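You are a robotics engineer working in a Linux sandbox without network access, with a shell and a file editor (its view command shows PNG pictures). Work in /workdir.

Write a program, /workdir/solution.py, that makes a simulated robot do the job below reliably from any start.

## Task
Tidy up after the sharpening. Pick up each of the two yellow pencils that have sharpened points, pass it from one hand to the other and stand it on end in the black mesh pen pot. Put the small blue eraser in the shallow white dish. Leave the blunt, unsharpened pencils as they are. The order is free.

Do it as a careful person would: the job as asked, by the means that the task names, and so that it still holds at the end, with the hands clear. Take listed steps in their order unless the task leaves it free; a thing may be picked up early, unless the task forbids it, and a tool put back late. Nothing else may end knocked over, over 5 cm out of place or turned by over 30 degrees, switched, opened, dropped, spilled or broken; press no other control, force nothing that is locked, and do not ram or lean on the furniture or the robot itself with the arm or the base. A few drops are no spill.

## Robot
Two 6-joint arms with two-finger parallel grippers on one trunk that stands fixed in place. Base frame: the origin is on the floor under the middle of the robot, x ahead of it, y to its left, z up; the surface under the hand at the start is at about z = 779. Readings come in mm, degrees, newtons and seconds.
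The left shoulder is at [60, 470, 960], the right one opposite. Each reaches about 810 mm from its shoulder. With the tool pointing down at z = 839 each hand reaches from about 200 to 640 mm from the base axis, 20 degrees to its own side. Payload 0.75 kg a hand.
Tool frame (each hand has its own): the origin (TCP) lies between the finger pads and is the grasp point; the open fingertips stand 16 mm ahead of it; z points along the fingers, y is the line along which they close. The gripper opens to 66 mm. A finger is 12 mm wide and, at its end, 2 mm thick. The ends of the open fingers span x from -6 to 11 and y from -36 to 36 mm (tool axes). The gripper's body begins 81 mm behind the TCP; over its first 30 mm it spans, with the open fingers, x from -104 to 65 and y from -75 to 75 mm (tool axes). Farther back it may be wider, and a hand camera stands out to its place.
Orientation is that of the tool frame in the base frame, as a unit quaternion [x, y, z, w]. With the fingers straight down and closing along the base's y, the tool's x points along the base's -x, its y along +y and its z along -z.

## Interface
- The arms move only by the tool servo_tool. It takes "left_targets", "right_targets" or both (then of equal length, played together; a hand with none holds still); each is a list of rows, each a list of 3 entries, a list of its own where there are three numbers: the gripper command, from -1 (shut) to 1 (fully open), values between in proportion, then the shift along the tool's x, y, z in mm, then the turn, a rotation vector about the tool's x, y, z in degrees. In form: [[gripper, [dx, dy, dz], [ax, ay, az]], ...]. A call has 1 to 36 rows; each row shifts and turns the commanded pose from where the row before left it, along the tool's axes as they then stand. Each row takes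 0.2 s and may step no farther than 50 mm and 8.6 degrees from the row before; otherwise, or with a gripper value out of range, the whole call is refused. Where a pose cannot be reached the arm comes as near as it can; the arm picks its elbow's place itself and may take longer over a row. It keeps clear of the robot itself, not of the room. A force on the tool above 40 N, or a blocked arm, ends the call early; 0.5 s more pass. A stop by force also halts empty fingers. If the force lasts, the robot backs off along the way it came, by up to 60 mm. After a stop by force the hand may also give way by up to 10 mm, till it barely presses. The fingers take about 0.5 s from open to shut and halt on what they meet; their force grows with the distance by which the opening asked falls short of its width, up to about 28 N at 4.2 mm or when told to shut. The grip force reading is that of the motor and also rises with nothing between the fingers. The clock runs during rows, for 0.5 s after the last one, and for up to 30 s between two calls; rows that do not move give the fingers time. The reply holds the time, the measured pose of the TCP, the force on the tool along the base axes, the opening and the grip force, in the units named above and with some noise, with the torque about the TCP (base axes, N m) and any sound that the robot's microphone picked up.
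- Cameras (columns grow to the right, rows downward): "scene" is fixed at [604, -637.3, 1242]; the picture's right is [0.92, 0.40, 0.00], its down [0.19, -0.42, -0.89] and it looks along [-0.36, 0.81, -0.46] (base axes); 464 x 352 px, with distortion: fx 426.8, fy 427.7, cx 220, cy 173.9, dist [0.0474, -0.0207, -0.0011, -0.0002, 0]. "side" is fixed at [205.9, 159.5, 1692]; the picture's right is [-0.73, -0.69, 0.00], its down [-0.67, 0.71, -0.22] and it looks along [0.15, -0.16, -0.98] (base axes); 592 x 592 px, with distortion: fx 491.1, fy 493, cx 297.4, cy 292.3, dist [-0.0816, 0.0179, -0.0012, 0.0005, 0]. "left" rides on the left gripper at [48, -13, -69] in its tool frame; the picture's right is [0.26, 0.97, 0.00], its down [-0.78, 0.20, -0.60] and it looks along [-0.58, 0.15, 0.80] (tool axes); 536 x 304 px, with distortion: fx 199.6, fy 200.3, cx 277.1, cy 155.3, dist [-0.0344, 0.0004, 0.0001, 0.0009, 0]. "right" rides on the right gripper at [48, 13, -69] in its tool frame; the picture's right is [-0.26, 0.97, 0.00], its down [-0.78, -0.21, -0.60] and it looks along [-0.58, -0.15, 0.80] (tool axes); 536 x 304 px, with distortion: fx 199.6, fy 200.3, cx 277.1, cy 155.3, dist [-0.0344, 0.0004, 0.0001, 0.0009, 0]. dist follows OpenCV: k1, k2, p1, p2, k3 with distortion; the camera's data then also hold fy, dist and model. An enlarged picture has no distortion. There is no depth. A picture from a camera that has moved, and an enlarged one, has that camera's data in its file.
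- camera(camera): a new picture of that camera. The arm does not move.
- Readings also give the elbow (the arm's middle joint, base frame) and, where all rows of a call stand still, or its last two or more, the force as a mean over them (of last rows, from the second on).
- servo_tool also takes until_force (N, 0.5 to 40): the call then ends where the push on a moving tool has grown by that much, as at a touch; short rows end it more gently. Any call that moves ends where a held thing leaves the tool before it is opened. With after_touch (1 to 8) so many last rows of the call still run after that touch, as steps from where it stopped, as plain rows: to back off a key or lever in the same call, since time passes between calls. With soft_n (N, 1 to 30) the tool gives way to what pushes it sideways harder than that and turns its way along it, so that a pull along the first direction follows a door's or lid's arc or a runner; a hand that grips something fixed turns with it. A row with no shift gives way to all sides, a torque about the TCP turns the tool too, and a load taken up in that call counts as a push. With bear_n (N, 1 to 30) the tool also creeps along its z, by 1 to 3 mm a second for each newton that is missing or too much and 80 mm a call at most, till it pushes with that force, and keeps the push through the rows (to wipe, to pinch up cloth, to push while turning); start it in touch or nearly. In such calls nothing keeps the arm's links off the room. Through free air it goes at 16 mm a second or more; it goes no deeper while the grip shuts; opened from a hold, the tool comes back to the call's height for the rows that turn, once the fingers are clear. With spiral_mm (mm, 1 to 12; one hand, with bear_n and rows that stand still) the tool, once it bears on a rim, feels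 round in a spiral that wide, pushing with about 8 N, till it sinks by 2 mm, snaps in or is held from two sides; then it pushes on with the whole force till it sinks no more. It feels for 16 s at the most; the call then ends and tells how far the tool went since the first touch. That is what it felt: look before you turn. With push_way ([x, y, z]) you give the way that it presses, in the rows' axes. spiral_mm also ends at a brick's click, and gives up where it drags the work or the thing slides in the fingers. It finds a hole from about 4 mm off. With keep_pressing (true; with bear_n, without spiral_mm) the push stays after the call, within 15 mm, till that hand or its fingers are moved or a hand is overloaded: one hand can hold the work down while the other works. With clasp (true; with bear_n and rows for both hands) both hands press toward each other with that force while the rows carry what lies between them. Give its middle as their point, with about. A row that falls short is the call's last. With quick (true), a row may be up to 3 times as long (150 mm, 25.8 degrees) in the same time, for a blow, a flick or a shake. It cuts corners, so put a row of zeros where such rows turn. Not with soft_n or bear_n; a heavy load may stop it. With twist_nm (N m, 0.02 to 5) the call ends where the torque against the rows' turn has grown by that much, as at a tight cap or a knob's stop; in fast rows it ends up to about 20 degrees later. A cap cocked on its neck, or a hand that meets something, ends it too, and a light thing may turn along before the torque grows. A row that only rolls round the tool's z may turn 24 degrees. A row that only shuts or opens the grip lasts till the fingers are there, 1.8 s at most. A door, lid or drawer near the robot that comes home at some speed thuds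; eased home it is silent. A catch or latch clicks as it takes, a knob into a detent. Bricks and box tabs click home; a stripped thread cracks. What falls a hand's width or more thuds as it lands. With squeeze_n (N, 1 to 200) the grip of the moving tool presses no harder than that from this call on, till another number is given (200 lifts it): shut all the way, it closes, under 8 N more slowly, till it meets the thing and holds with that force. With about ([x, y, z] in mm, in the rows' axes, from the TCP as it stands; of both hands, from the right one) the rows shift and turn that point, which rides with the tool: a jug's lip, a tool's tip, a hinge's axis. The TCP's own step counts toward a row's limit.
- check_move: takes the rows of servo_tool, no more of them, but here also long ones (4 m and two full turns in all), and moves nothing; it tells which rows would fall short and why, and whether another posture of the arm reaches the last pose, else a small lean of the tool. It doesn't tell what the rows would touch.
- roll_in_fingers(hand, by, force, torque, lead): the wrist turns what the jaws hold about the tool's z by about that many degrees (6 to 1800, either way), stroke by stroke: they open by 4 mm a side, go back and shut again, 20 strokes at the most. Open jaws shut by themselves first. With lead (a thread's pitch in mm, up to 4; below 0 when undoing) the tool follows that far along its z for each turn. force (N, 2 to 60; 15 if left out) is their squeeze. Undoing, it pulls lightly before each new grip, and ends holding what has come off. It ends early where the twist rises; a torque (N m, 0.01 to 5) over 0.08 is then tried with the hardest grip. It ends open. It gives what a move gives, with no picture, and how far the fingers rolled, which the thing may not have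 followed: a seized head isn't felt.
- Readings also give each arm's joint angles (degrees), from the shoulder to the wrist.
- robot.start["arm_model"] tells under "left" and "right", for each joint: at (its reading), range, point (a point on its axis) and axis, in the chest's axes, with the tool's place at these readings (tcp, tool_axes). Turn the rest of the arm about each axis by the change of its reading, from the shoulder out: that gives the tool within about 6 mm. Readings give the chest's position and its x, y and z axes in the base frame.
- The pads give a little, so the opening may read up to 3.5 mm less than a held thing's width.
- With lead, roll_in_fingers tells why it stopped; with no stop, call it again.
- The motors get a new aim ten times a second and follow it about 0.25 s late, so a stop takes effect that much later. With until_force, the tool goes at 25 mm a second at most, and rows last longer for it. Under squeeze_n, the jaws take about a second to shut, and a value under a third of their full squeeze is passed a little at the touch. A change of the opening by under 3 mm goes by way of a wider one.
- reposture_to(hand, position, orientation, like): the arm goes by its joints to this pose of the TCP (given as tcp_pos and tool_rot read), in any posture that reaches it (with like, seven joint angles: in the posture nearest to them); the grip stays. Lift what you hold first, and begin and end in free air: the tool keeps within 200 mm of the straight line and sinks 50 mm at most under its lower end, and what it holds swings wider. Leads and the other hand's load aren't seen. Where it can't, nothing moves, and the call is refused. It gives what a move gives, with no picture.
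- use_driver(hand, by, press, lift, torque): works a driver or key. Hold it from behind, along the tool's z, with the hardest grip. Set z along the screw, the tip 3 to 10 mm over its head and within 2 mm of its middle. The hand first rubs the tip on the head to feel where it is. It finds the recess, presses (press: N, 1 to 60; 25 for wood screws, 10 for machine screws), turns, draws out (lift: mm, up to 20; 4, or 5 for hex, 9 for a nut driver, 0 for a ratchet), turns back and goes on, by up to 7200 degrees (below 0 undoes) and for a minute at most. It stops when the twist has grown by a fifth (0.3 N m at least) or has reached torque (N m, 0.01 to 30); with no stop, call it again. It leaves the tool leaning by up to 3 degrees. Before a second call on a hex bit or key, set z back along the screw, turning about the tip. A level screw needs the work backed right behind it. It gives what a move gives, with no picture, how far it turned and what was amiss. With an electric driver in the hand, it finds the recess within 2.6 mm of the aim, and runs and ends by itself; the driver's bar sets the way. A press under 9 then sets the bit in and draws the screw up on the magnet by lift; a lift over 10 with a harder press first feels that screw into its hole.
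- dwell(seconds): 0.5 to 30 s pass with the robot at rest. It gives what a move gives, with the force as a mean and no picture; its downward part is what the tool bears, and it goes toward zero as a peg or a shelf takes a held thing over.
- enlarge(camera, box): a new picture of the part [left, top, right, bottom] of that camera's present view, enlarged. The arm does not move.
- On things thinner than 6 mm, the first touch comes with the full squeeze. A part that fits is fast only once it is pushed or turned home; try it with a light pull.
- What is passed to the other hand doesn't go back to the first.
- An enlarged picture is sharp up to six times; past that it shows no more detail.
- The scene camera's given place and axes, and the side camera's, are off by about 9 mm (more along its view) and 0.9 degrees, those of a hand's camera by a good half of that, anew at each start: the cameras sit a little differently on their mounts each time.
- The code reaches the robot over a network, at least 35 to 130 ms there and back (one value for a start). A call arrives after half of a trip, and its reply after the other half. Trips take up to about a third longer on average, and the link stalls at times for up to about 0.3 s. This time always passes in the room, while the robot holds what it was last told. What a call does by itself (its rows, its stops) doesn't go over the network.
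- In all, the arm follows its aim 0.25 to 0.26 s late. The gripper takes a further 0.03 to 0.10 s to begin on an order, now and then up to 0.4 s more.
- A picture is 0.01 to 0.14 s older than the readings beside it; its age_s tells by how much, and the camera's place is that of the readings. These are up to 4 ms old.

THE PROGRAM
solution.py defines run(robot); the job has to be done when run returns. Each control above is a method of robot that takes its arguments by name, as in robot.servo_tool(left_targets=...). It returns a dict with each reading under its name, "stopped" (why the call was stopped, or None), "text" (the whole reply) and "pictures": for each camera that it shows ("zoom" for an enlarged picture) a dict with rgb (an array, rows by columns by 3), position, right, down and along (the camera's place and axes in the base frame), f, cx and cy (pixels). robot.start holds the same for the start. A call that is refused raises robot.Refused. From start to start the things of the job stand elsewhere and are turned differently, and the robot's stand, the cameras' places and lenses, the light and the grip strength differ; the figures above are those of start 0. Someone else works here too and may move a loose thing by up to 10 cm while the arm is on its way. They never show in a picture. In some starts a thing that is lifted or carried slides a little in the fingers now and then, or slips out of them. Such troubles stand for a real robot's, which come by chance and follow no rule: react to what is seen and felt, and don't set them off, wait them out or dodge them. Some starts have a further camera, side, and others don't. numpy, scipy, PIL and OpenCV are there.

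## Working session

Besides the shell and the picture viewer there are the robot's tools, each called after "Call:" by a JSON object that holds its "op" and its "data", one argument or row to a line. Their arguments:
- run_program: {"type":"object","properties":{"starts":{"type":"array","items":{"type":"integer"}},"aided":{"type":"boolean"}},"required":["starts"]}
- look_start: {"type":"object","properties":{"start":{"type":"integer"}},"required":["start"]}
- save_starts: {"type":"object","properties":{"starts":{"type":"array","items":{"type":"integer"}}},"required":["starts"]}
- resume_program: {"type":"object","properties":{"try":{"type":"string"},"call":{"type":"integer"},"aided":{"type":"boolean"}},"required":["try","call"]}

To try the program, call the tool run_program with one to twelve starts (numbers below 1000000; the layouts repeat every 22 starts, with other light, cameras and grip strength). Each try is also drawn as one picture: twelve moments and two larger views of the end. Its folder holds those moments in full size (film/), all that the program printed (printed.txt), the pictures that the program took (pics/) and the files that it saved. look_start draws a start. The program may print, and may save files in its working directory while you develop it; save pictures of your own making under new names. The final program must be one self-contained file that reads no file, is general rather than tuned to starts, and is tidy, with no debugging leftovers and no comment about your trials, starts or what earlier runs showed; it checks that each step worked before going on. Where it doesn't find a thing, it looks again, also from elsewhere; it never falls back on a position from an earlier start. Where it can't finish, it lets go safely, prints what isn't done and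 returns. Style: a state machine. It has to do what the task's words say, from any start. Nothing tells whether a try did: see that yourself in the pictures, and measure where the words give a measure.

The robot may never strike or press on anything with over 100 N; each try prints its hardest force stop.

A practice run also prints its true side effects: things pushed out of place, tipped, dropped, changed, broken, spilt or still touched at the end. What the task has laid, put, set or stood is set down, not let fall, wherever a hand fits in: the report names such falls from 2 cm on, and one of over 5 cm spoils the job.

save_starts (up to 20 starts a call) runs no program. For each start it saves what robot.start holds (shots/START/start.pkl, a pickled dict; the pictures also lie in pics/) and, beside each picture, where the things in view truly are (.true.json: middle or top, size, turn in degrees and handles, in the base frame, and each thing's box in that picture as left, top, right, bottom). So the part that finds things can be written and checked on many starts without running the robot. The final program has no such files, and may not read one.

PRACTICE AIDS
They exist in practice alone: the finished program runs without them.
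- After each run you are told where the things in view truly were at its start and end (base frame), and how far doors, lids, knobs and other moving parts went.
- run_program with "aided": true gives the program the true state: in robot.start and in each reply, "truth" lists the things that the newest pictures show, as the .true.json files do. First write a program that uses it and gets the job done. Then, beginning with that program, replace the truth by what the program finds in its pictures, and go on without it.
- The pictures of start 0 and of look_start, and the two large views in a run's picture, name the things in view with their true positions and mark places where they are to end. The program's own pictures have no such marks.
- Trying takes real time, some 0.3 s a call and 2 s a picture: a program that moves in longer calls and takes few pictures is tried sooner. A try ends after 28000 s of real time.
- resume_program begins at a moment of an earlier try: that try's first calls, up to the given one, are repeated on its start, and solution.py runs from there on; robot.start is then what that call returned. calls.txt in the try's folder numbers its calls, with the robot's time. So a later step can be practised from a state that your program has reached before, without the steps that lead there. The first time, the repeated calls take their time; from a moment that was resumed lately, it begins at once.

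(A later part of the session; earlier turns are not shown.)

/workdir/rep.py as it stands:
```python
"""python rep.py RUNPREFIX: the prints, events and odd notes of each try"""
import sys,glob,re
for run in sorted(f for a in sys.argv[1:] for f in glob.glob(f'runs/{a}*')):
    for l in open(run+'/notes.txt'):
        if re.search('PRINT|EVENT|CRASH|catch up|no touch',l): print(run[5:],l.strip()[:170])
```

Call:
{"op": "run_program", "data": {
  "starts": [46,48,57,59,61,67,70,76,79,81,83,87]
}}

```text
start 46: the program ran to its end; ended at 367 s after 246 calls; force stops 0; side effects: none; picture: runs/017_start46/film.png
truly, at the start (base frame, mm): sharpened pencil middle [510.0, -30.0, 789.0], turned 180.0 degrees; pen pot top [496.0, 141.0, 764.0], turned 162.0 degrees; sharpened pencil middle [509.0, -105.0, 789.0], turned -174.0 degrees; small block eraser middle [526.0, -203.0, 789.0], turned 133.0 degrees; eraser dish middle [341.0, 180.0, 770.0], turned 13.0 degrees; sharpener rotor middle [373.0, 341.0, 874.0], turned to -0.0 degrees (shut 0.0, open 360.0); steel ruler middle [353.0, -121.0, 780.0], turned -90.0 degrees; small block eraser middle [325.0, 161.0, 768.0], turned 25.0 degrees; small block eraser middle [318.0, 190.0, 768.0], turned 7.0 degrees; shavings bin middle [360.0, 353.0, 859.0], turned -96.0 degrees; electric pencil sharpener middle [373.0, 341.0, 840.0], turned -96.0 degrees; small block eraser middle [364.0, 170.0, 768.0], turned 16.0 degrees; small barrel plug middle [364.0, 287.0, 781.0], turned -6.0 degrees; pen pot middle [496.0, 141.0, 809.0], turned 162.0 degrees; sticky note middle [550.0, -152.0, 785.0], turned -84.0 degrees; square work board middle [561.0, -151.0, 782.0], turned -89.0 degrees
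truly, at the end (base frame, mm): sharpened pencil middle [513.0, 131.0, 841.0], turned 140.0 degrees; pen pot top [496.0, 141.0, 764.0], turned 162.0 degrees; sharpened pencil middle [508.0, 123.0, 842.0], turned 140.0 degrees; small block eraser middle [365.0, 197.0, 768.0], turned -168.0 degrees; eraser dish middle [342.0, 179.0, 770.0], turned 12.0 degrees; sharpener rotor middle [373.0, 341.0, 874.0], turned to -0.0 degrees (shut 0.0, open 360.0); shavings bin middle [360.0, 353.0, 859.0], turned -96.0 degrees; electric pencil sharpener middle [373.0, 341.0, 840.0], turned -96.0 degrees; small barrel plug middle [364.0, 287.0, 781.0], turned -6.0 degrees; small block eraser middle [320.0, 189.0, 768.0], turned 6.0 degrees; small block eraser middle [326.0, 161.0, 768.0], turned 24.0 degrees; small block eraser middle [365.0, 169.0, 768.0], turned 15.0 degrees; steel ruler middle [353.0, -121.0, 780.0], turned -90.0 degrees; pen pot middle [496.0, 141.0, 809.0], turned 162.0 degrees; sharpener lead middle [448.0, 422.0, 771.0]; extension cord middle [434.0, 331.0, 710.0]
truly, parts that move: sharpener rotor turns from 0 (shut) to 360 (open) degrees: -0 at the start, -0 to -0 on the way, -0 at the end
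PICK_ERASER: the eraser is not where it was

start 48: the program ran to its end; ended at 368 s after 227 calls; force stops 0; side effects: none; picture: runs/017_start48/film.png
truly, at the start (base frame, mm): sharpened pencil middle [510.0, -80.0, 789.0], turned 180.0 degrees; pen pot top [563.0, 63.0, 764.0], turned 100.0 degrees; sharpened pencil middle [509.0, -155.0, 789.0], turned -174.0 degrees; small block eraser middle [557.0, -274.0, 789.0], turned 30.0 degrees; eraser dish middle [442.0, 21.0, 770.0], turned 164.0 degrees; steel ruler middle [353.0, -171.0, 780.0], turned -90.0 degrees; sticky note middle [550.0, -202.0, 785.0], turned -84.0 degrees; square work board middle [561.0, -201.0, 782.0], turned -89.0 degrees; shavings bin middle [360.0, 303.0, 859.0], turned -96.0 degrees; electric pencil sharpener middle [373.0, 291.0, 840.0], turned -96.0 degrees; small barrel plug middle [364.0, 237.0, 781.0], turned -6.0 degrees; small block eraser middle [427.0, 40.0, 768.0], turned 167.0 degrees; small block eraser middle [457.0, 1.0, 768.0], turned 158.0 degrees; small block eraser middle [465.0, 29.0, 768.0], turned 176.0 degrees; pen pot middle [563.0, 63.0, 809.0], turned 100.0 degrees; extension cord middle [434.0, 281.0, 710.0]
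truly, at the end (base frame, mm): sharpened pencil middle [582.0, 56.0, 842.0], turned 153.0 degrees; pen pot top [563.0, 63.0, 764.0], turned 100.0 degrees; sharpened pencil middle [576.0, 48.0, 842.0], turned 150.0 degrees; small block eraser middle [418.0, 14.0, 768.0], turned -15.0 degrees; eraser dish middle [443.0, 20.0, 770.0], turned 164.0 degrees; electric pencil sharpener middle [373.0, 291.0, 840.0], turned -96.0 degrees; small barrel plug middle [364.0, 237.0, 781.0], turned -6.0 degrees; steel ruler middle [353.0, -171.0, 780.0], turned -90.0 degrees; sharpener lead middle [448.0, 372.0, 771.0]; extension cord middle [434.0, 281.0, 710.0]; small block eraser middle [428.0, 39.0, 768.0], turned 167.0 degrees; sticky note middle [551.0, -202.0, 785.0], turned -84.0 degrees; square work board middle [562.0, -201.0, 782.0], turned -89.0 degrees; small block eraser middle [466.0, 28.0, 768.0], turned 176.0 degrees; small block eraser middle [458.0, 0.0, 768.0], turned 158.0 degrees; pen pot middle [563.0, 63.0, 809.0], turned 100.0 degrees
truly, parts that move: sharpener rotor turns from 0 (shut) to 360 (open) degrees: -0 at the start, -0 to -0 on the way, -0 at the end

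start 57: the program ran to its end; ended at 408 s after 270 calls; force stops 0; side effects: none; picture: runs/017_start57/film.png
truly, at the start (base frame, mm): sharpened pencil middle [510.0, -30.0, 789.0], turned -180.0 degrees; pen pot top [602.0, 173.0, 764.0], turned 25.0 degrees; sharpened pencil middle [509.0, -105.0, 789.0], turned -174.0 degrees; small block eraser middle [568.0, -191.0, 789.0], turned 180.0 degrees; eraser dish middle [363.0, 142.0, 770.0], turned 45.0 degrees; steel ruler middle [353.0, -121.0, 780.0], turned -90.0 degrees; small block eraser middle [339.0, 138.0, 768.0], turned 39.0 degrees; small block eraser middle [359.0, 118.0, 768.0], turned 57.0 degrees; small block eraser middle [387.0, 146.0, 768.0], turned 48.0 degrees; sharpener rotor middle [373.0, 341.0, 874.0], turned to -0.0 degrees (shut 0.0, open 360.0); sticky note middle [550.0, -152.0, 785.0], turned -84.0 degrees; square work board middle [562.0, -151.0, 782.0], turned -89.0 degrees; electric pencil sharpener middle [373.0, 341.0, 840.0], turned -96.0 degrees; shavings bin middle [360.0, 353.0, 859.0], turned -96.0 degrees; small barrel plug middle [364.0, 287.0, 781.0], turned -6.0 degrees; pen pot middle [602.0, 173.0, 809.0], turned 25.0 degrees
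truly, at the end (base frame, mm): sharpened pencil middle [617.0, 160.0, 841.0], turned 145.0 degrees; pen pot top [602.0, 173.0, 764.0], turned 25.0 degrees; sharpened pencil middle [622.0, 169.0, 842.0], turned 148.0 degrees; small block eraser middle [360.0, 170.0, 768.0], turned 48.0 degrees; eraser dish middle [362.0, 142.0, 770.0], turned 45.0 degrees; sharpener rotor middle [373.0, 341.0, 874.0], turned to -0.0 degrees (shut 0.0, open 360.0); shavings bin middle [360.0, 353.0, 859.0], turned -96.0 degrees; electric pencil sharpener middle [373.0, 341.0, 840.0], turned -96.0 degrees; small barrel plug middle [364.0, 287.0, 781.0], turned -6.0 degrees; steel ruler middle [353.0, -121.0, 780.0], turned -90.0 degrees; small block eraser middle [338.0, 138.0, 768.0], turned 39.0 degrees; small block eraser middle [358.0, 118.0, 768.0], turned 57.0 degrees; small block eraser middle [386.0, 146.0, 768.0], turned 48.0 degrees; sharpener lead middle [448.0, 422.0, 771.0]; extension cord middle [434.0, 331.0, 710.0]; sticky note middle [551.0, -153.0, 785.0], turned -84.0 degrees
truly, parts that move: sharpener rotor turns from 0 (shut) to 360 (open) degrees: -0 at the start, -0 to -0 on the way, -0 at the end; clamp lever turns from -3 (shut) to 75 (open) degrees: -0.5 at the start, -0.5 to -0.5 on the way, -0.5 at the end

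start 59: the program ran to its end; ended at 354 s after 238 calls; force stops 0; side effects: none; picture: runs/017_start59/film.png
truly, at the start (base frame, mm): sharpened pencil middle [510.0, -30.0, 789.0], turned 180.0 degrees; pen pot top [512.0, 98.0, 764.0], turned -107.0 degrees; sharpened pencil middle [509.0, -105.0, 789.0], turned -174.0 degrees; small block eraser middle [563.0, -258.0, 789.0], turned -64.0 degrees; eraser dish middle [377.0, 159.0, 770.0], turned -10.0 degrees; small block eraser middle [355.0, 148.0, 768.0], turned 2.0 degrees; small block eraser middle [360.0, 177.0, 768.0], turned -16.0 degrees; small block eraser middle [394.0, 141.0, 768.0], turned -7.0 degrees; electric pencil sharpener middle [373.0, 341.0, 840.0], turned -96.0 degrees; shavings bin middle [360.0, 353.0, 859.0], turned -96.0 degrees; steel ruler middle [353.0, -121.0, 780.0], turned -90.0 degrees; small barrel plug middle [364.0, 287.0, 781.0], turned -6.0 degrees; pen pot middle [512.0, 98.0, 809.0], turned -107.0 degrees; sticky note middle [550.0, -152.0, 785.0], turned -84.0 degrees; square work board middle [561.0, -151.0, 782.0], turned -89.0 degrees; extension cord middle [434.0, 331.0, 710.0]
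truly, at the end (base frame, mm): sharpened pencil middle [525.0, 83.0, 841.0], turned 137.0 degrees; pen pot top [512.0, 98.0, 764.0], turned -107.0 degrees; sharpened pencil middle [532.0, 91.0, 842.0], turned 141.0 degrees; small block eraser middle [393.0, 173.0, 768.0], turned -10.0 degrees; eraser dish middle [379.0, 161.0, 770.0], turned -10.0 degrees; electric pencil sharpener middle [373.0, 341.0, 840.0], turned -96.0 degrees; small barrel plug middle [364.0, 287.0, 781.0], turned -6.0 degrees; small block eraser middle [362.0, 178.0, 768.0], turned -16.0 degrees; steel ruler middle [353.0, -121.0, 780.0], turned -90.0 degrees; small block eraser middle [357.0, 150.0, 768.0], turned 2.0 degrees; small block eraser middle [396.0, 143.0, 768.0], turned -7.0 degrees; sharpener lead middle [448.0, 422.0, 771.0]; pen pot middle [512.0, 98.0, 809.0], turned -107.0 degrees; extension cord middle [434.0, 331.0, 710.0]; sticky note middle [551.0, -151.0, 785.0], turned -84.0 degrees; square work board middle [562.0, -150.0, 782.0], turned -90.0 degrees

start 61: the program ran to its end; ended at 371 s after 236 calls; force stops 0; side effects: none; picture: runs/017_start61/film.png
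truly, at the start (base frame, mm): sharpened pencil middle [510.0, -30.0, 789.0], turned 180.0 degrees; pen pot top [587.0, 180.0, 764.0], turned -177.0 degrees; sharpened pencil middle [509.0, -105.0, 789.0], turned -174.0 degrees; small block eraser middle [541.0, -196.0, 789.0], turned -20.0 degrees; eraser dish middle [449.0, 161.0, 770.0], turned -19.0 degrees; sharpener rotor middle [373.0, 341.0, 874.0], turned to -0.0 degrees (shut 0.0, open 360.0); electric pencil sharpener middle [373.0, 341.0, 840.0], turned -96.0 degrees; small block eraser middle [425.0, 154.0, 768.0], turned -7.0 degrees; shavings bin middle [360.0, 353.0, 859.0], turned -96.0 degrees; steel ruler middle [353.0, -121.0, 780.0], turned -90.0 degrees; small block eraser middle [435.0, 181.0, 768.0], turned -25.0 degrees; small barrel plug middle [364.0, 287.0, 781.0], turned -6.0 degrees; small block eraser middle [463.0, 141.0, 768.0], turned -16.0 degrees; pen pot middle [587.0, 180.0, 809.0], turned -177.0 degrees; sticky note middle [550.0, -152.0, 785.0], turned -84.0 degrees; square work board middle [561.0, -151.0, 782.0], turned -89.0 degrees
truly, at the end (base frame, mm): sharpened pencil middle [605.0, 172.0, 841.0], turned 153.0 degrees; pen pot top [587.0, 180.0, 764.0], turned -177.0 degrees; sharpened pencil middle [601.0, 164.0, 843.0], turned 156.0 degrees; small block eraser middle [475.0, 159.0, 768.0], turned -19.0 degrees; eraser dish middle [451.0, 156.0, 770.0], turned -20.0 degrees; sharpener rotor middle [373.0, 341.0, 874.0], turned to -0.0 degrees (shut 0.0, open 360.0); shavings bin middle [360.0, 353.0, 859.0], turned -96.0 degrees; electric pencil sharpener middle [373.0, 341.0, 840.0], turned -96.0 degrees; small barrel plug middle [364.0, 287.0, 781.0],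 turned -6.0 degrees; steel ruler middle [353.0, -121.0, 780.0], turned -90.0 degrees; small block eraser middle [437.0, 177.0, 768.0], turned -25.0 degrees; small block eraser middle [427.0, 150.0, 768.0], turned -8.0 degrees; small block eraser middle [465.0, 136.0, 768.0], turned -17.0 degrees; sharpener lead middle [448.0, 422.0, 771.0]; extension cord middle [434.0, 331.0, 710.0]; sticky note middle [551.0, -151.0, 785.0], turned -84.0 degrees
truly, parts that move: sharpener rotor turns from 0 (shut) to 360 (open) degrees: -0 at the start, -0 to -0 on the way, -0 at the end

start 67: the program ran to its end; ended at 362 s after 223 calls; force stops 0; side effects: none; picture: runs/017_start67/film.png
truly, at the start (base frame, mm): sharpened pencil middle [510.0, -30.0, 789.0], turned 180.0 degrees; pen pot top [641.0, 85.0, 764.0], turned -130.0 degrees; sharpened pencil middle [509.0, -105.0, 789.0], turned -174.0 degrees; small block eraser middle [495.0, -246.0, 789.0], turned 109.0 degrees; eraser dish middle [371.0, 191.0, 770.0], turned -10.0 degrees; steel ruler middle [353.0, -121.0, 780.0], turned -90.0 degrees; small block eraser middle [349.0, 180.0, 768.0], turned 2.0 degrees; small block eraser middle [388.0, 173.0, 768.0], turned -7.0 degrees; small block eraser middle [354.0, 209.0, 768.0], turned -16.0 degrees; electric pencil sharpener middle [373.0, 341.0, 840.0], turned -96.0 degrees; shavings bin middle [360.0, 353.0, 859.0], turned -96.0 degrees; small barrel plug middle [364.0, 287.0, 781.0], turned -6.0 degrees; sticky note middle [550.0, -152.0, 785.0], turned -84.0 degrees; square work board middle [561.0, -151.0, 782.0], turned -89.0 degrees; pen pot middle [641.0, 85.0, 809.0], turned -130.0 degrees; extension cord middle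 [434.0, 331.0, 710.0]
truly, at the end (base frame, mm): sharpened pencil middle [659.0, 77.0, 842.0], turned 152.0 degrees; pen pot top [641.0, 85.0, 764.0], turned -130.0 degrees; sharpened pencil middle [655.0, 70.0, 842.0], turned 153.0 degrees; small block eraser middle [395.0, 199.0, 768.0], turned -13.0 degrees; eraser dish middle [373.0, 190.0, 770.0], turned -10.0 degrees; electric pencil sharpener middle [373.0, 341.0, 840.0], turned -96.0 degrees; small barrel plug middle [364.0, 287.0, 781.0], turned -6.0 degrees; small block eraser middle [356.0, 208.0, 768.0], turned -16.0 degrees; small block eraser middle [351.0, 179.0, 768.0], turned 2.0 degrees; steel ruler middle [353.0, -121.0, 780.0], turned -90.0 degrees; small block eraser middle [390.0, 172.0, 768.0], turned -7.0 degrees; sharpener lead middle [448.0, 422.0, 771.0]; extension cord middle [434.0, 331.0, 710.0]; sticky note middle [550.0, -152.0, 785.0], turned -84.0 degrees; square work board middle [562.0, -151.0, 782.0], turned -89.0 degrees; thick black cable middle [333.0, -531.0, 753.0]

start 70: the program ran to its end; ended at 372 s after 242 calls; force stops 0; side effects: none; picture: runs/017_start70/film.png
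truly, at the start (base frame, mm): sharpened pencil middle [510.0, -80.0, 789.0], turned 180.0 degrees; pen pot top [563.0, 63.0, 764.0], turned 100.0 degrees; sharpened pencil middle [509.0, -155.0, 789.0], turned -174.0 degrees; small block eraser middle [557.0, -274.0, 789.0], turned 30.0 degrees; eraser dish middle [442.0, 21.0, 770.0], turned 164.0 degrees; steel ruler middle [353.0, -171.0, 780.0], turned -90.0 degrees; small block eraser middle [427.0, 40.0, 768.0], turned 167.0 degrees; small block eraser middle [465.0, 29.0, 768.0], turned 176.0 degrees; small block eraser middle [457.0, 1.0, 768.0], turned 158.0 degrees; electric pencil sharpener middle [373.0, 291.0, 840.0], turned -96.0 degrees; shavings bin middle [360.0, 303.0, 859.0], turned -96.0 degrees; small barrel plug middle [364.0, 237.0, 781.0], turned -6.0 degrees; pen pot middle [563.0, 63.0, 809.0], turned 100.0 degrees; sticky note middle [550.0, -202.0, 785.0], turned -84.0 degrees; square work board middle [561.0, -201.0, 782.0], turned -89.0 degrees; extension cord middle [434.0, 281.0, 710.0]
truly, at the end (base frame, mm): sharpened pencil middle [584.0, 59.0, 842.0], turned 151.0 degrees; pen pot top [563.0, 63.0, 764.0], turned 100.0 degrees; sharpened pencil middle [579.0, 52.0, 842.0], turned 151.0 degrees; small block eraser middle [423.0, 12.0, 768.0], turned -16.0 degrees; eraser dish middle [444.0, 19.0, 770.0], turned 164.0 degrees; electric pencil sharpener middle [373.0, 291.0, 840.0], turned -96.0 degrees; small barrel plug middle [364.0, 237.0, 781.0], turned -6.0 degrees; steel ruler middle [353.0, -171.0, 780.0], turned -90.0 degrees; sharpener lead middle [448.0, 372.0, 771.0]; extension cord middle [434.0, 281.0, 710.0]; small block eraser middle [428.0, 39.0, 768.0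], turned 167.0 degrees; sticky note middle [551.0, -202.0, 785.0], turned -84.0 degrees; square work board middle [562.0, -201.0, 782.0], turned -89.0 degrees; small block eraser middle [467.0, 28.0, 768.0], turned 176.0 degrees; small block eraser middle [459.0, 0.0, 768.0], turned 158.0 degrees; pen pot middle [563.0, 63.0, 809.0], turned 100.0 degrees
truly, parts that move: sharpener rotor turns from 0 (shut) to 360 (open) degrees: -0 at the start, -0 to -0 on the way, -0 at the end

start 76: the program ran to its end; ended at 385 s after 249 calls; force stops 0; side effects: none; picture: runs/017_start76/film.png
truly, at the start (base frame, mm): sharpened pencil middle [510.0, -30.0, 789.0], turned 180.0 degrees; pen pot top [503.0, 120.0, 764.0], turned 108.0 degrees; sharpened pencil middle [509.0, -105.0, 789.0], turned -174.0 degrees; small block eraser middle [456.0, -231.0, 789.0], turned 65.0 degrees; eraser dish middle [311.0, 111.0, 770.0], turned -114.0 degrees; small block eraser middle [332.0, 123.0, 768.0], turned -120.0 degrees; small block eraser middle [306.0, 135.0, 768.0], turned -102.0 degrees; small block eraser middle [290.0, 99.0, 768.0], turned -111.0 degrees; sharpener rotor middle [373.0, 341.0, 874.0], turned to -0.0 degrees (shut 0.0, open 360.0); steel ruler middle [353.0, -121.0, 780.0], turned -90.0 degrees; pen pot middle [503.0, 120.0, 809.0], turned 108.0 degrees; electric pencil sharpener middle [373.0, 341.0, 840.0], turned -96.0 degrees; shavings bin middle [360.0, 353.0, 859.0], turned -96.0 degrees; small barrel plug middle [364.0, 287.0, 781.0], turned -6.0 degrees; sticky note middle [550.0, -152.0, 785.0], turned -84.0 degrees; square work board middle [561.0, -151.0, 782.0], turned -89.0 degrees
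truly, at the end (base frame, mm): sharpened pencil middle [514.0, 104.0, 841.0], turned 134.0 degrees; pen pot top [503.0, 120.0, 764.0], turned 109.0 degrees; sharpened pencil middle [522.0, 112.0, 842.0], turned 138.0 degrees; small block eraser middle [318.0, 82.0, 768.0], turned -114.0 degrees; eraser dish middle [313.0, 107.0, 770.0], turned -114.0 degrees; sharpener rotor middle [373.0, 341.0, 874.0], turned to -0.0 degrees (shut 0.0, open 360.0); shavings bin middle [360.0, 353.0, 859.0], turned -96.0 degrees; electric pencil sharpener middle [373.0, 341.0, 840.0], turned -96.0 degrees; small barrel plug middle [364.0, 287.0, 781.0], turned -6.0 degrees; steel ruler middle [353.0, -121.0, 780.0], turned -90.0 degrees; small block eraser middle [308.0, 132.0, 768.0], turned -102.0 degrees; small block eraser middle [334.0, 120.0, 768.0], turned -120.0 degrees; small block eraser middle [291.0, 95.0, 768.0], turned -111.0 degrees; pen pot middle [503.0, 120.0, 809.0], turned 109.0 degrees; sharpener lead middle [448.0, 422.0, 771.0]; sticky note middle [551.0, -151.0, 785.0], turned -84.0 degrees
truly, parts that move: sharpener rotor turns from 0 (shut) to 360 (open) degrees: -0 at the start, -0 to -0 on the way, -0 at the end
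PICK_ERASER: the eraser is not where it was

start 79: the program ran to its end; ended at 407 s after 257 calls; force stops 0; side effects: none; picture: runs/017_start79/film.png
truly, at the start (base frame, mm): sharpened pencil middle [510.0, -30.0, 789.0], turned -180.0 degrees; pen pot top [602.0, 173.0, 764.0], turned 25.0 degrees; sharpened pencil middle [509.0, -105.0, 789.0], turned -174.0 degrees; small block eraser middle [568.0, -191.0, 789.0], turned 180.0 degrees; eraser dish middle [363.0, 142.0, 770.0], turned 45.0 degrees; small block eraser middle [359.0, 118.0, 768.0], turned 57.0 degrees; small block eraser middle [339.0, 138.0, 768.0], turned 39.0 degrees; small block eraser middle [387.0, 146.0, 768.0], turned 48.0 degrees; steel ruler middle [353.0, -121.0, 780.0], turned -90.0 degrees; electric pencil sharpener middle [373.0, 341.0, 840.0], turned -96.0 degrees; shavings bin middle [360.0, 353.0, 859.0], turned -96.0 degrees; small barrel plug middle [364.0, 287.0, 781.0], turned -6.0 degrees; pen pot middle [602.0, 173.0, 809.0], turned 25.0 degrees; sticky note middle [550.0, -152.0, 785.0], turned -84.0 degrees; square work board middle [562.0, -151.0, 782.0], turned -89.0 degrees; extension cord middle [434.0, 331.0, 710.0]
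truly, at the end (base frame, mm): sharpened pencil middle [617.0, 159.0, 842.0], turned 155.0 degrees; pen pot top [601.0, 172.0, 764.0], turned 25.0 degrees; sharpened pencil middle [620.0, 168.0, 842.0], turned 156.0 degrees; small block eraser middle [361.0, 160.0, 768.0], turned 50.0 degrees; eraser dish middle [362.0, 141.0, 770.0], turned 46.0 degrees; electric pencil sharpener middle [373.0, 341.0, 840.0], turned -96.0 degrees; small barrel plug middle [364.0, 287.0, 781.0], turned -6.0 degrees; steel ruler middle [353.0, -121.0, 780.0], turned -90.0 degrees; small block eraser middle [337.0, 135.0, 768.0], turned 39.0 degrees; small block eraser middle [358.0, 116.0, 768.0], turned 58.0 degrees; small block eraser middle [387.0, 144.0, 768.0], turned 49.0 degrees; sharpener lead middle [448.0, 422.0, 771.0]; extension cord middle [434.0, 331.0, 710.0]; sticky note middle [551.0, -152.0, 785.0], turned -84.0 degrees; square work board middle [562.0, -151.0, 782.0], turned -89.0 degrees; thick black cable middle [334.0, -531.0, 753.0]
truly, parts that move: clamp lever turns from -3 (shut) to 75 (open) degrees: -0.5 at the start, -0.5 to -0.5 on the way, -0.5 at the end

start 81: the program ran to its end; ended at 381 s after 236 calls; force stops 0; side effects: none; picture: runs/017_start81/film.png
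truly, at the start (base frame, mm): sharpened pencil middle [510.0, -30.0, 789.0], turned 180.0 degrees; pen pot top [512.0, 98.0, 764.0], turned -107.0 degrees; sharpened pencil middle [509.0, -105.0, 789.0], turned -174.0 degrees; small block eraser middle [563.0, -258.0, 789.0], turned -64.0 degrees; eraser dish middle [377.0, 159.0, 770.0], turned -10.0 degrees; steel ruler middle [353.0, -121.0, 780.0], turned -90.0 degrees; sticky note middle [550.0, -152.0, 785.0], turned -84.0 degrees; square work board middle [561.0, -151.0, 782.0], turned -89.0 degrees; small block eraser middle [355.0, 148.0, 768.0], turned 2.0 degrees; small block eraser middle [360.0, 177.0, 768.0], turned -16.0 degrees; small block eraser middle [394.0, 141.0, 768.0], turned -7.0 degrees; pen pot middle [512.0, 98.0, 809.0], turned -107.0 degrees; electric pencil sharpener middle [373.0, 341.0, 840.0], turned -96.0 degrees; shavings bin middle [360.0, 353.0, 859.0], turned -96.0 degrees; small barrel plug middle [364.0, 287.0, 781.0], turned -6.0 degrees; thick black cable middle [333.0, -531.0, 753.0]
truly, at the end (base frame, mm): sharpened pencil middle [525.0, 83.0, 841.0], turned 136.0 degrees; pen pot top [512.0, 98.0, 764.0], turned -107.0 degrees; sharpened pencil middle [530.0, 89.0, 842.0], turned 136.0 degrees; small block eraser middle [402.0, 169.0, 768.0], turned -10.0 degrees; eraser dish middle [379.0, 161.0, 770.0], turned -10.0 degrees; electric pencil sharpener middle [373.0, 341.0, 840.0], turned -96.0 degrees; small barrel plug middle [364.0, 287.0, 781.0], turned -6.0 degrees; small block eraser middle [361.0, 178.0, 768.0], turned -16.0 degrees; steel ruler middle [353.0, -121.0, 780.0], turned -90.0 degrees; small block eraser middle [356.0, 149.0, 768.0], turned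 2.0 degrees; small block eraser middle [395.0, 139.0, 768.0], turned -6.0 degrees; pen pot middle [512.0, 98.0, 809.0], turned -107.0 degrees; sharpener lead middle [448.0, 422.0, 771.0]; extension cord middle [434.0, 331.0, 710.0]; sticky note middle [551.0, -150.0, 785.0], turned -84.0 degrees; square work board middle [562.0, -149.0, 782.0], turned -90.0 degrees

start 83: the program ran to its end; ended at 346 s after 224 calls; force stops 0; side effects: none; picture: runs/017_start83/film.png
truly, at the start (base frame, mm): sharpened pencil middle [510.0, -30.0, 789.0], turned 180.0 degrees; pen pot top [587.0, 180.0, 764.0], turned -177.0 degrees; sharpened pencil middle [509.0, -105.0, 789.0], turned -174.0 degrees; small block eraser middle [541.0, -196.0, 789.0], turned -20.0 degrees; eraser dish middle [449.0, 161.0, 770.0], turned -19.0 degrees; steel ruler middle [353.0, -121.0, 780.0], turned -90.0 degrees; sticky note middle [550.0, -152.0, 785.0], turned -84.0 degrees; square work board middle [561.0, -151.0, 782.0], turned -89.0 degrees; sharpener rotor middle [373.0, 341.0, 874.0], turned to -0.0 degrees (shut 0.0, open 360.0); small block eraser middle [425.0, 154.0, 768.0], turned -7.0 degrees; electric pencil sharpener middle [373.0, 341.0, 840.0], turned -96.0 degrees; shavings bin middle [360.0, 353.0, 859.0], turned -96.0 degrees; small block eraser middle [435.0, 181.0, 768.0], turned -25.0 degrees; small block eraser middle [463.0, 141.0, 768.0], turned -16.0 degrees; small barrel plug middle [364.0, 287.0, 781.0], turned -6.0 degrees; pen pot middle [587.0, 180.0, 809.0], turned -177.0 degrees
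truly, at the end (base frame, mm): sharpened pencil middle [606.0, 175.0, 841.0], turned 158.0 degrees; pen pot top [587.0, 180.0, 764.0], turned -177.0 degrees; sharpened pencil middle [603.0, 167.0, 842.0], turned 159.0 degrees; small block eraser middle [473.0, 162.0, 768.0], turned -18.0 degrees; eraser dish middle [450.0, 158.0, 770.0], turned -19.0 degrees; sharpener rotor middle [373.0, 341.0, 874.0], turned to -0.0 degrees (shut 0.0, open 360.0); shavings bin middle [360.0, 353.0, 859.0], turned -96.0 degrees; electric pencil sharpener middle [373.0, 341.0, 840.0], turned -96.0 degrees; small barrel plug middle [364.0, 287.0, 781.0], turned -6.0 degrees; steel ruler middle [353.0, -121.0, 780.0], turned -90.0 degrees; small block eraser middle [436.0, 179.0, 768.0], turned -25.0 degrees; small block eraser middle [427.0, 151.0, 768.0], turned -7.0 degrees; small block eraser middle [464.0, 137.0, 768.0], turned -16.0 degrees; sharpener lead middle [448.0, 422.0, 771.0]; extension cord middle [434.0, 331.0, 710.0]; sticky note middle [551.0, -151.0, 785.0], turned -84.0 degrees
truly, parts that move: sharpener rotor turns from 0 (shut) to 360 (open) degrees: -0 at the start, -0 to -0 on the way, -0 at the end

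start 87: the program ran to its end; ended at 372 s after 233 calls; force stops 0; side effects: none; picture: runs/017_start87/film.png
truly, at the start (base frame, mm): sharpened pencil middle [510.0, -30.0, 789.0], turned 180.0 degrees; pen pot top [553.0, 174.0, 764.0], turned 113.0 degrees; sharpened pencil middle [509.0, -105.0, 789.0], turned -174.0 degrees; small block eraser middle [500.0, -248.0, 789.0], turned 136.0 degrees; eraser dish middle [363.0, 157.0, 770.0], turned -56.0 degrees; steel ruler middle [353.0, -121.0, 780.0], turned -90.0 degrees; sticky note middle [550.0, -152.0, 785.0], turned -84.0 degrees; square work board middle [561.0, -151.0, 782.0], turned -89.0 degrees; small block eraser middle [340.0, 165.0, 768.0], turned -44.0 degrees; small block eraser middle [362.0, 132.0, 768.0], turned -53.0 degrees; small block eraser middle [364.0, 182.0, 768.0], turned -62.0 degrees; shavings bin middle [360.0, 353.0, 859.0], turned -96.0 degrees; electric pencil sharpener middle [373.0, 341.0, 840.0], turned -96.0 degrees; small barrel plug middle [364.0, 287.0, 781.0], turned -6.0 degrees; pen pot middle [553.0, 174.0, 809.0], turned 113.0 degrees; thick black cable middle [333.0, -531.0, 753.0]
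truly, at the end (base frame, mm): sharpened pencil middle [570.0, 164.0, 841.0], turned 147.0 degrees; pen pot top [553.0, 174.0, 764.0], turned 113.0 degrees; sharpened pencil middle [565.0, 157.0, 842.0], turned 148.0 degrees; small block eraser middle [385.0, 142.0, 768.0], turned 125.0 degrees; eraser dish middle [364.0, 156.0, 770.0], turned -56.0 degrees; shavings bin middle [360.0, 353.0, 859.0], turned -96.0 degrees; electric pencil sharpener middle [373.0, 341.0, 840.0], turned -96.0 degrees; small barrel plug middle [364.0, 287.0, 781.0], turned -6.0 degrees; small block eraser middle [341.0, 165.0, 768.0], turned -44.0 degrees; small block eraser middle [365.0, 181.0, 768.0], turned -62.0 degrees; steel ruler middle [353.0, -121.0, 780.0], turned -90.0 degrees; small block eraser middle [363.0, 131.0, 768.0], turned -53.0 degrees; sharpener lead middle [448.0, 422.0, 771.0]; pen pot middle [553.0, 174.0, 809.0], turned 113.0 degrees; extension cord middle [434.0, 331.0, 710.0]; sticky note middle [551.0, -151.0, 785.0], turned -84.0 degrees
```

```bash
cd /workdir && ls && wc -l base.py vision.py task.py solution.py && cat build.py && python rep.py 017 | head -150
```

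```text
__pycache__
base.py
build.py
dev.py
exp.py
head.txt
hooks.txt
lagan.py
mont.py
notes.txt
o1.txt
o2.txt
old
ov.py
pics
rep.py
runs
shots
show.py
solution.py
start0
sv.py
sv2.py
t1.py
t10.py
t11.py
t12.py
t13.py
t14.py
t15.py
t16.py
t17.py
t18.py
t19.py
t2.py
t20.py
t21.py
t22.py
t23.py
t24.py
t25.py
t26.py
t27.py
t28.py
t3.py
t4.py
t5.py
t6.py
t7.py
t8.py
t9.py
task.py
td.py
v
vision.py
x_depth.txt
x_rep.txt
   237 base.py
   452 vision.py
   779 task.py
  1505 solution.py
  2973 total
"""python build.py [final]: joins base, vision and task into solution.py"""
import re,sys
final=len(sys.argv)>1 and sys.argv[1]=='final'
body=[]
for f in('base','vision','task'):
    L=[l for l in open(f'/workdir/{f}.py').read().split('\n') if not re.match(r'(import|from) ',l)]
    if final: L=[l for l in L if not l.endswith('#dev')]
    body.append('\n'.join(L).strip('\n'))
head=open('/workdir/head.txt').read()
text=head+'\n'+'\n\n\n'.join(body)+'\n'
if not final: text+=open('/workdir/hooks.txt').read()+(open(sys.argv[1]).read() if len(sys.argv)>1 else '')
open('/workdir/solution.py','w').write(text)
compile(text,'solution.py','exec'); print(len(text.split('\n')),'lines')
017_start46 [c163 v46 239s] PRINT PICK_ERASER: the eraser is not where it was
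017_start57 [c69 v24 109s] catch up {'left hand out of reach, approached as far as the arm can': "row 3 (row 3: the arm can't take that pose from this posture; short by 13.0 mm and 0
017_start59 [c77 v23 116s] catch up {'left hand out of reach, approached as far as the arm can': "row 4 (row 4: the arm can't take that pose from this posture; short by 20.0 mm and 0
017_start76 [c192 v56 296s] PRINT PICK_ERASER: the eraser is not where it was
017_start81 [c137 v37 217s] catch up {'left hand out of reach, approached as far as the arm can': "row 3 (row 3: the arm can't take that pose from this posture; short by 4.0 mm and 0
```

```bash
cd /workdir && cat head.txt base.py
```

```text
"""Stand the two sharpened pencils in the pen pot, passing each from hand to hand, and put the blue eraser in the dish."""
import copy
import itertools
from collections import namedtuple
from enum import Enum, auto

import cv2
import numpy as np
from scipy import ndimage
from scipy.spatial.transform import Rotation
import itertools
import numpy as np
from scipy.spatial.transform import Rotation

UP = np.array([0.0, 0.0, 1.0])
FINGERS_DOWN = np.diag([-1.0, 1.0, -1.0])
FULL_GAP = 66.0
TIP = 16.0


class Trouble(Exception):
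    """A step did not work out."""


def unit(v):
    return np.asarray(v, float) / np.linalg.norm(v)


def turn(rotvec_deg):
    return Rotation.from_rotvec(np.radians(rotvec_deg)).as_matrix()


def turn_of(matrix):
    return np.degrees(Rotation.from_matrix(matrix).as_rotvec())


def heading(v):
    return float(np.degrees(np.arctan2(v[1], v[0])))


def level(deg):
    return np.array([np.cos(np.radians(deg)), np.sin(np.radians(deg)), 0.0])


def wrap(deg, period=360.0):
    return (deg + period / 2) % period - period / 2


def attitude(yaw, tilt=0.0, roll=0.0):
    """Tool axes with the fingers swung from straight down by tilt towards the heading yaw."""
    return turn([0, 0, yaw]) @ turn([0, -tilt, 0]) @ FINGERS_DOWN @ turn([0, 0, roll])


class Chain:
    """Kinematics of one arm (waist, shoulder, elbow, spherical wrist), from the robot's own model."""

    USED = [0, 1, 3, 4, 5, 6]

    def __init__(self, start, side):
        model = start["arm_model"][side]
        home = np.array(model["at"], float)[self.USED]
        points = np.array(model["point"], float)[self.USED] + start["chest position"]
        axes = np.array(model["axis"], float)[self.USED]
        tool = np.array(model["tool_axes"], float)
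        self.limits = np.array(model["range"], float)[self.USED]
        self.shoulder = points[1]
        upper, fore = points[2] - points[1], points[4] - points[2]
        self.upper, self.fore = np.linalg.norm(upper), np.linalg.norm(fore)
        self.hand = np.linalg.norm(model["tcp"] + np.array(start["chest position"]) - points[4])
        yaw = heading(upper + fore)
        across = np.cross(UP, level(yaw))
        self.sign = np.sign([axes[0, 2], axes[1] @ across, axes[2] @ across, axes[3] @ fore, axes[4] @ across, axes[5] @ tool[2]])
        dips = [np.degrees(np.arctan2(-v[2], v @ level(yaw))) for v in (upper, fore)]
        self.zero = np.array([yaw, dips[0], dips[1] - dips[0], 0, 0, 0]) - np.r_[(self.sign * home)[:3], 0, 0, 0]
        self.mount = attitude(0, 90)

    def pose(self, q):
        yaw, dip, bend, *wrist = self.zero + self.sign * q
        upper, fore = (turn([0, 0, yaw]) @ turn([0, d, 0]) for d in (dip, dip + bend))
        rot = fore @ Rotation.from_euler("XYX", wrist, degrees=True).as_matrix() @ self.mount
        return self.shoulder + self.upper * upper[:, 0] + self.fore * fore[:, 0] + self.hand * rot[:, 2], rot

    def spare(self, pos, rot):
        """How much farther the wrist could get from the shoulder than it is in a pose."""
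        return self.upper + self.fore - np.linalg.norm(pos - self.hand * rot[:, 2] - self.shoulder)

    def solve(self, pos, rot, margin=8.0):
        """Joint angles for a tool pose, elbow up and forearm unflipped, or None."""
        wrist = pos - self.hand * rot[:, 2] - self.shoulder
        far = np.linalg.norm(wrist)
        if not 120 < far < self.upper + self.fore - margin:
            return None
        at_shoulder, at_wrist = (np.degrees(np.arccos((a * a + far * far - b * b) / (2 * a * far)))
                                 for a, b in ((self.upper, self.fore), (self.fore, self.upper)))
        yaw, dip, bend = heading(wrist), -np.degrees(np.arcsin(wrist[2] / far)) - at_shoulder, at_shoulder + at_wrist
        rest = (turn([0, 0, yaw]) @ turn([0, dip + bend, 0])).T @ rot @ self.mount.T
        twist = 0.0 if abs(rest[1, 0]) < 0.008 else wrap(np.degrees(np.arctan2(rest[1, 0], -rest[2, 0])), 180)
        rest = turn([-twist, 0, 0]) @ rest
        pitch, roll = np.degrees([np.arctan2(-rest[2, 0], rest[0, 0]), np.arctan2(-rest[1, 2], rest[1, 1])])
        q = (np.array([yaw, dip, bend, twist, pitch, roll]) - self.zero) * self.sign
        return q if np.all(q > self.limits[:, 0] + 3) and np.all(q < self.limits[:, 1] - 3) else None


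class Arm:
    """One arm. It leads each joint by the lag that the joint's friction has shown."""

    LAG = np.array([[-0.15, -1.9, -0.6, -0.2, -0.3, -0.3], [0.15, 0.6, 0.4, 0.2, 0.3, 0.3]])

    def __init__(self, robot, side):
        self.robot, self.side = robot, side
        self.chain = Chain(robot.start, side)
        self.read(robot.start)
        self.lag = self.LAG.copy()
        self.grip = 1.0
        self.resync()

    def read(self, reply):
        self.pos = np.array(reply[self.side + "_tcp_pos"], float)
        self.rot = Rotation.from_quat(reply[self.side + "_tool_rot"]).as_matrix()
        self.q = np.array(reply[self.side + "_joint angles"], float)[Chain.USED]
        finer = self.chain.solve(self.pos, self.rot, 0.0)
        if finer is not None and np.abs(finer - self.q).max() < 3:
            self.q = finer
        self.gap = float(reply[self.side + "_finger_gap"])
        self.force = np.array(reply[self.side + "_wrist_force"], float)
        self.last = reply

    def resync(self):
        self.aim, self.lead = self.q.copy(), np.zeros(6)

    def facing(self, pos, tilt=0.0, roll=0.0):
        """Tool axes with the fingers in the arm's own upright plane through pos."""
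        return attitude(heading(pos - self.chain.shoulder), tilt, roll)

    def aligned(self, point, way, own_point, own_way):
        """The pose in the arm's own plane that puts a held line, given in the tool's axes, on a line in the room."""
        skew = np.arctan(own_way[1] / own_way[0])
        radius, pos = own_way[0] / np.cos(skew), point
        for _ in range(4):
            want = turn([0, 0, -heading(pos - self.chain.shoulder)]) @ way
            spin = np.arcsin(np.clip(want[1] / radius, -1, 1))
            tilt = wrap(180 + np.degrees(np.arctan2(radius * np.cos(spin), own_way[2]) - np.arctan2(want[0], want[2])))
            pos = point - self.facing(pos, tilt, np.degrees(spin - skew)) @ own_point
        return pos, self.facing(pos, tilt, np.degrees(spin - skew))

    def reaches(self, pos, rot, margin=8.0):
        return self.chain.solve(np.asarray(pos, float), rot, margin) is not None

    def joints_for(self, pos, rot):
        q = self.chain.solve(pos, rot, 3.0)
        if q is None:
            raise Trouble(f"the {self.side} hand cannot reach {np.round(pos)}")
        return q

    def move(self, pos, rot=None, speed=170.0, straight=False, within=None):
        """Go to a pose, easing in and out; with within, correct until the tool is that near."""
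        here, now = self.chain.pose(self.aim)
        rot = now if rot is None else rot
        goal, swing = self.joints_for(pos, rot), turn_of(now.T @ rot)
        length = max(np.linalg.norm(pos - here), 4.5 * np.abs(goal - self.aim).max())
        count = int(np.ceil(max(7.5 * length / speed, np.sqrt(length / 3), 1)))
        path = []
        for share in (1 - np.cos(np.pi * np.arange(1, count) / count)) / 2:
            q = self.chain.solve(here + (pos - here) * share, now @ turn(swing * share), 1.0) if straight else None
            path.append(self.aim + (goal - self.aim) * share if q is None else q)
        for attempt in range(4):
            before = self.q
            self.follow([goal] if attempt else path + [goal], self.q if attempt else self.aim)
            self.learn_lag(before)
            if np.linalg.norm(self.pos - pos) < (within or 25.0):
                break
        if np.linalg.norm(self.pos - pos) > 25:
            raise Trouble(f"the {self.side} hand stayed behind")

    def load(self, q):
        """Factors on the lags: the shoulder's, when it lifts, grows with the reach."""
        factors = np.ones((2, 6))
        factors[0, 1] = np.clip((np.linalg.norm((self.chain.pose(q)[0] - self.chain.shoulder)[:2]) - 150) / 450, 0.3, 1.3)
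        return factors

    def follow(self, path, last, slack=False):
        """Run through joint angles. Each joint is led the way it goes from last on, or with slack hardly at all."""
        rows, (pos, rot) = [], self.chain.pose(self.aim + self.lead)
        for q in path:
            lags = self.lag * self.load(q)
            self.lead = [0.35, 0.65] @ lags if slack else np.clip(self.lead + 12 * (q - last), *lags)
            self.aim = last = q
            to_pos, to_rot = self.chain.pose(q + self.lead)
            swing = turn_of(rot.T @ to_rot)
            parts = int(max(np.linalg.norm(to_pos - pos) // 48, np.linalg.norm(swing) // 8.3)) + 1
            for k in range(parts):
                shift = (rot @ turn(swing * k / parts)).T @ (to_pos - pos) / parts
                rows.append([self.grip, shift.tolist(), (swing / parts).tolist()])
            pos, rot = to_pos, to_rot
        self.send(rows + self.rest(2))

    def learn_lag(self, before):
        load = self.load(self.aim)
        shown = (self.aim + self.lead - self.q) / load
        for j, (k, way) in itertools.product((0, 1, 2, 4), enumerate((-1, 1))):
            slid = way * (self.q[j] - before[j]) > 0.3 and way * (shown[k, j] - self.lag[1 - k, j]) > 0
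            if np.isclose(self.lead[j], self.lag[k, j] * load[k, j]) and (slid or way * (shown[k, j] - self.lag[k, j]) > 0):
                self.lag[k, j] += 0.7 * (np.clip(shown[k, j], *sorted([0.0, 2.5 * self.LAG[k, j]])) - self.lag[k, j])

    def touch_down(self, depth, step=3.0):
        """Sink in short steps until the hand no longer follows, then take the weight off. Tells whether it touched."""
        pos, rot = self.chain.pose(self.aim)
        heights = []
        for sunk in np.arange(step, depth + step, step):
            self.follow([self.joints_for(pos - sunk * UP, rot)], self.aim)
            heights.append(self.pos[2])
            if len(heights) > 3 and heights[-3] - heights[-1] < 0.4 * step:
                note('touch', np.diff(heights), self.force[2]) #dev
                self.follow([self.q], self.q, slack=True)
                return True
        note('no touch', np.diff(heights), self.force[2]) #dev
        return False

    def rest(self, count):
        return [[self.grip, [0, 0, 0], [0, 0, 0]]] * count

    def send(self, rows):
        for first in range(0, len(rows), 36):
            self.accept(self.robot.servo_tool(**{self.side + "_targets": rows[first:first + 36]}))
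            if any("out of reach" in key for key in self.last):
                return self.catch_up()

    def accept(self, reply):
        self.read(reply)
        if reply["stopped"]:
            self.resync()
            raise Trouble(f"the {self.side} arm was stopped: {reply['stopped']}")

    def catch_up(self):
        """Rows can fall short where the wrist is straight. Then the arm goes to the end of the path by its joints."""
        q = self.aim + self.lead
        pos, rot = self.chain.pose(q)
        note('catch up', {k: v for k, v in self.last.items() if 'reach' in k}, pos - self.pos) #dev
        self.resync()
        reply = self.robot.reposture_to(hand=self.side, position=pos.tolist(), orientation=Rotation.from_matrix(rot).as_quat().tolist(),
                                        like=np.insert(q, 2, 0.0).tolist())
        self.aim = q
        self.accept(reply)

    def open_to(self, gap):
        self.grip = float(np.clip(2 * gap / FULL_GAP - 1, -1, 1))
        self.send(self.rest(2))
```

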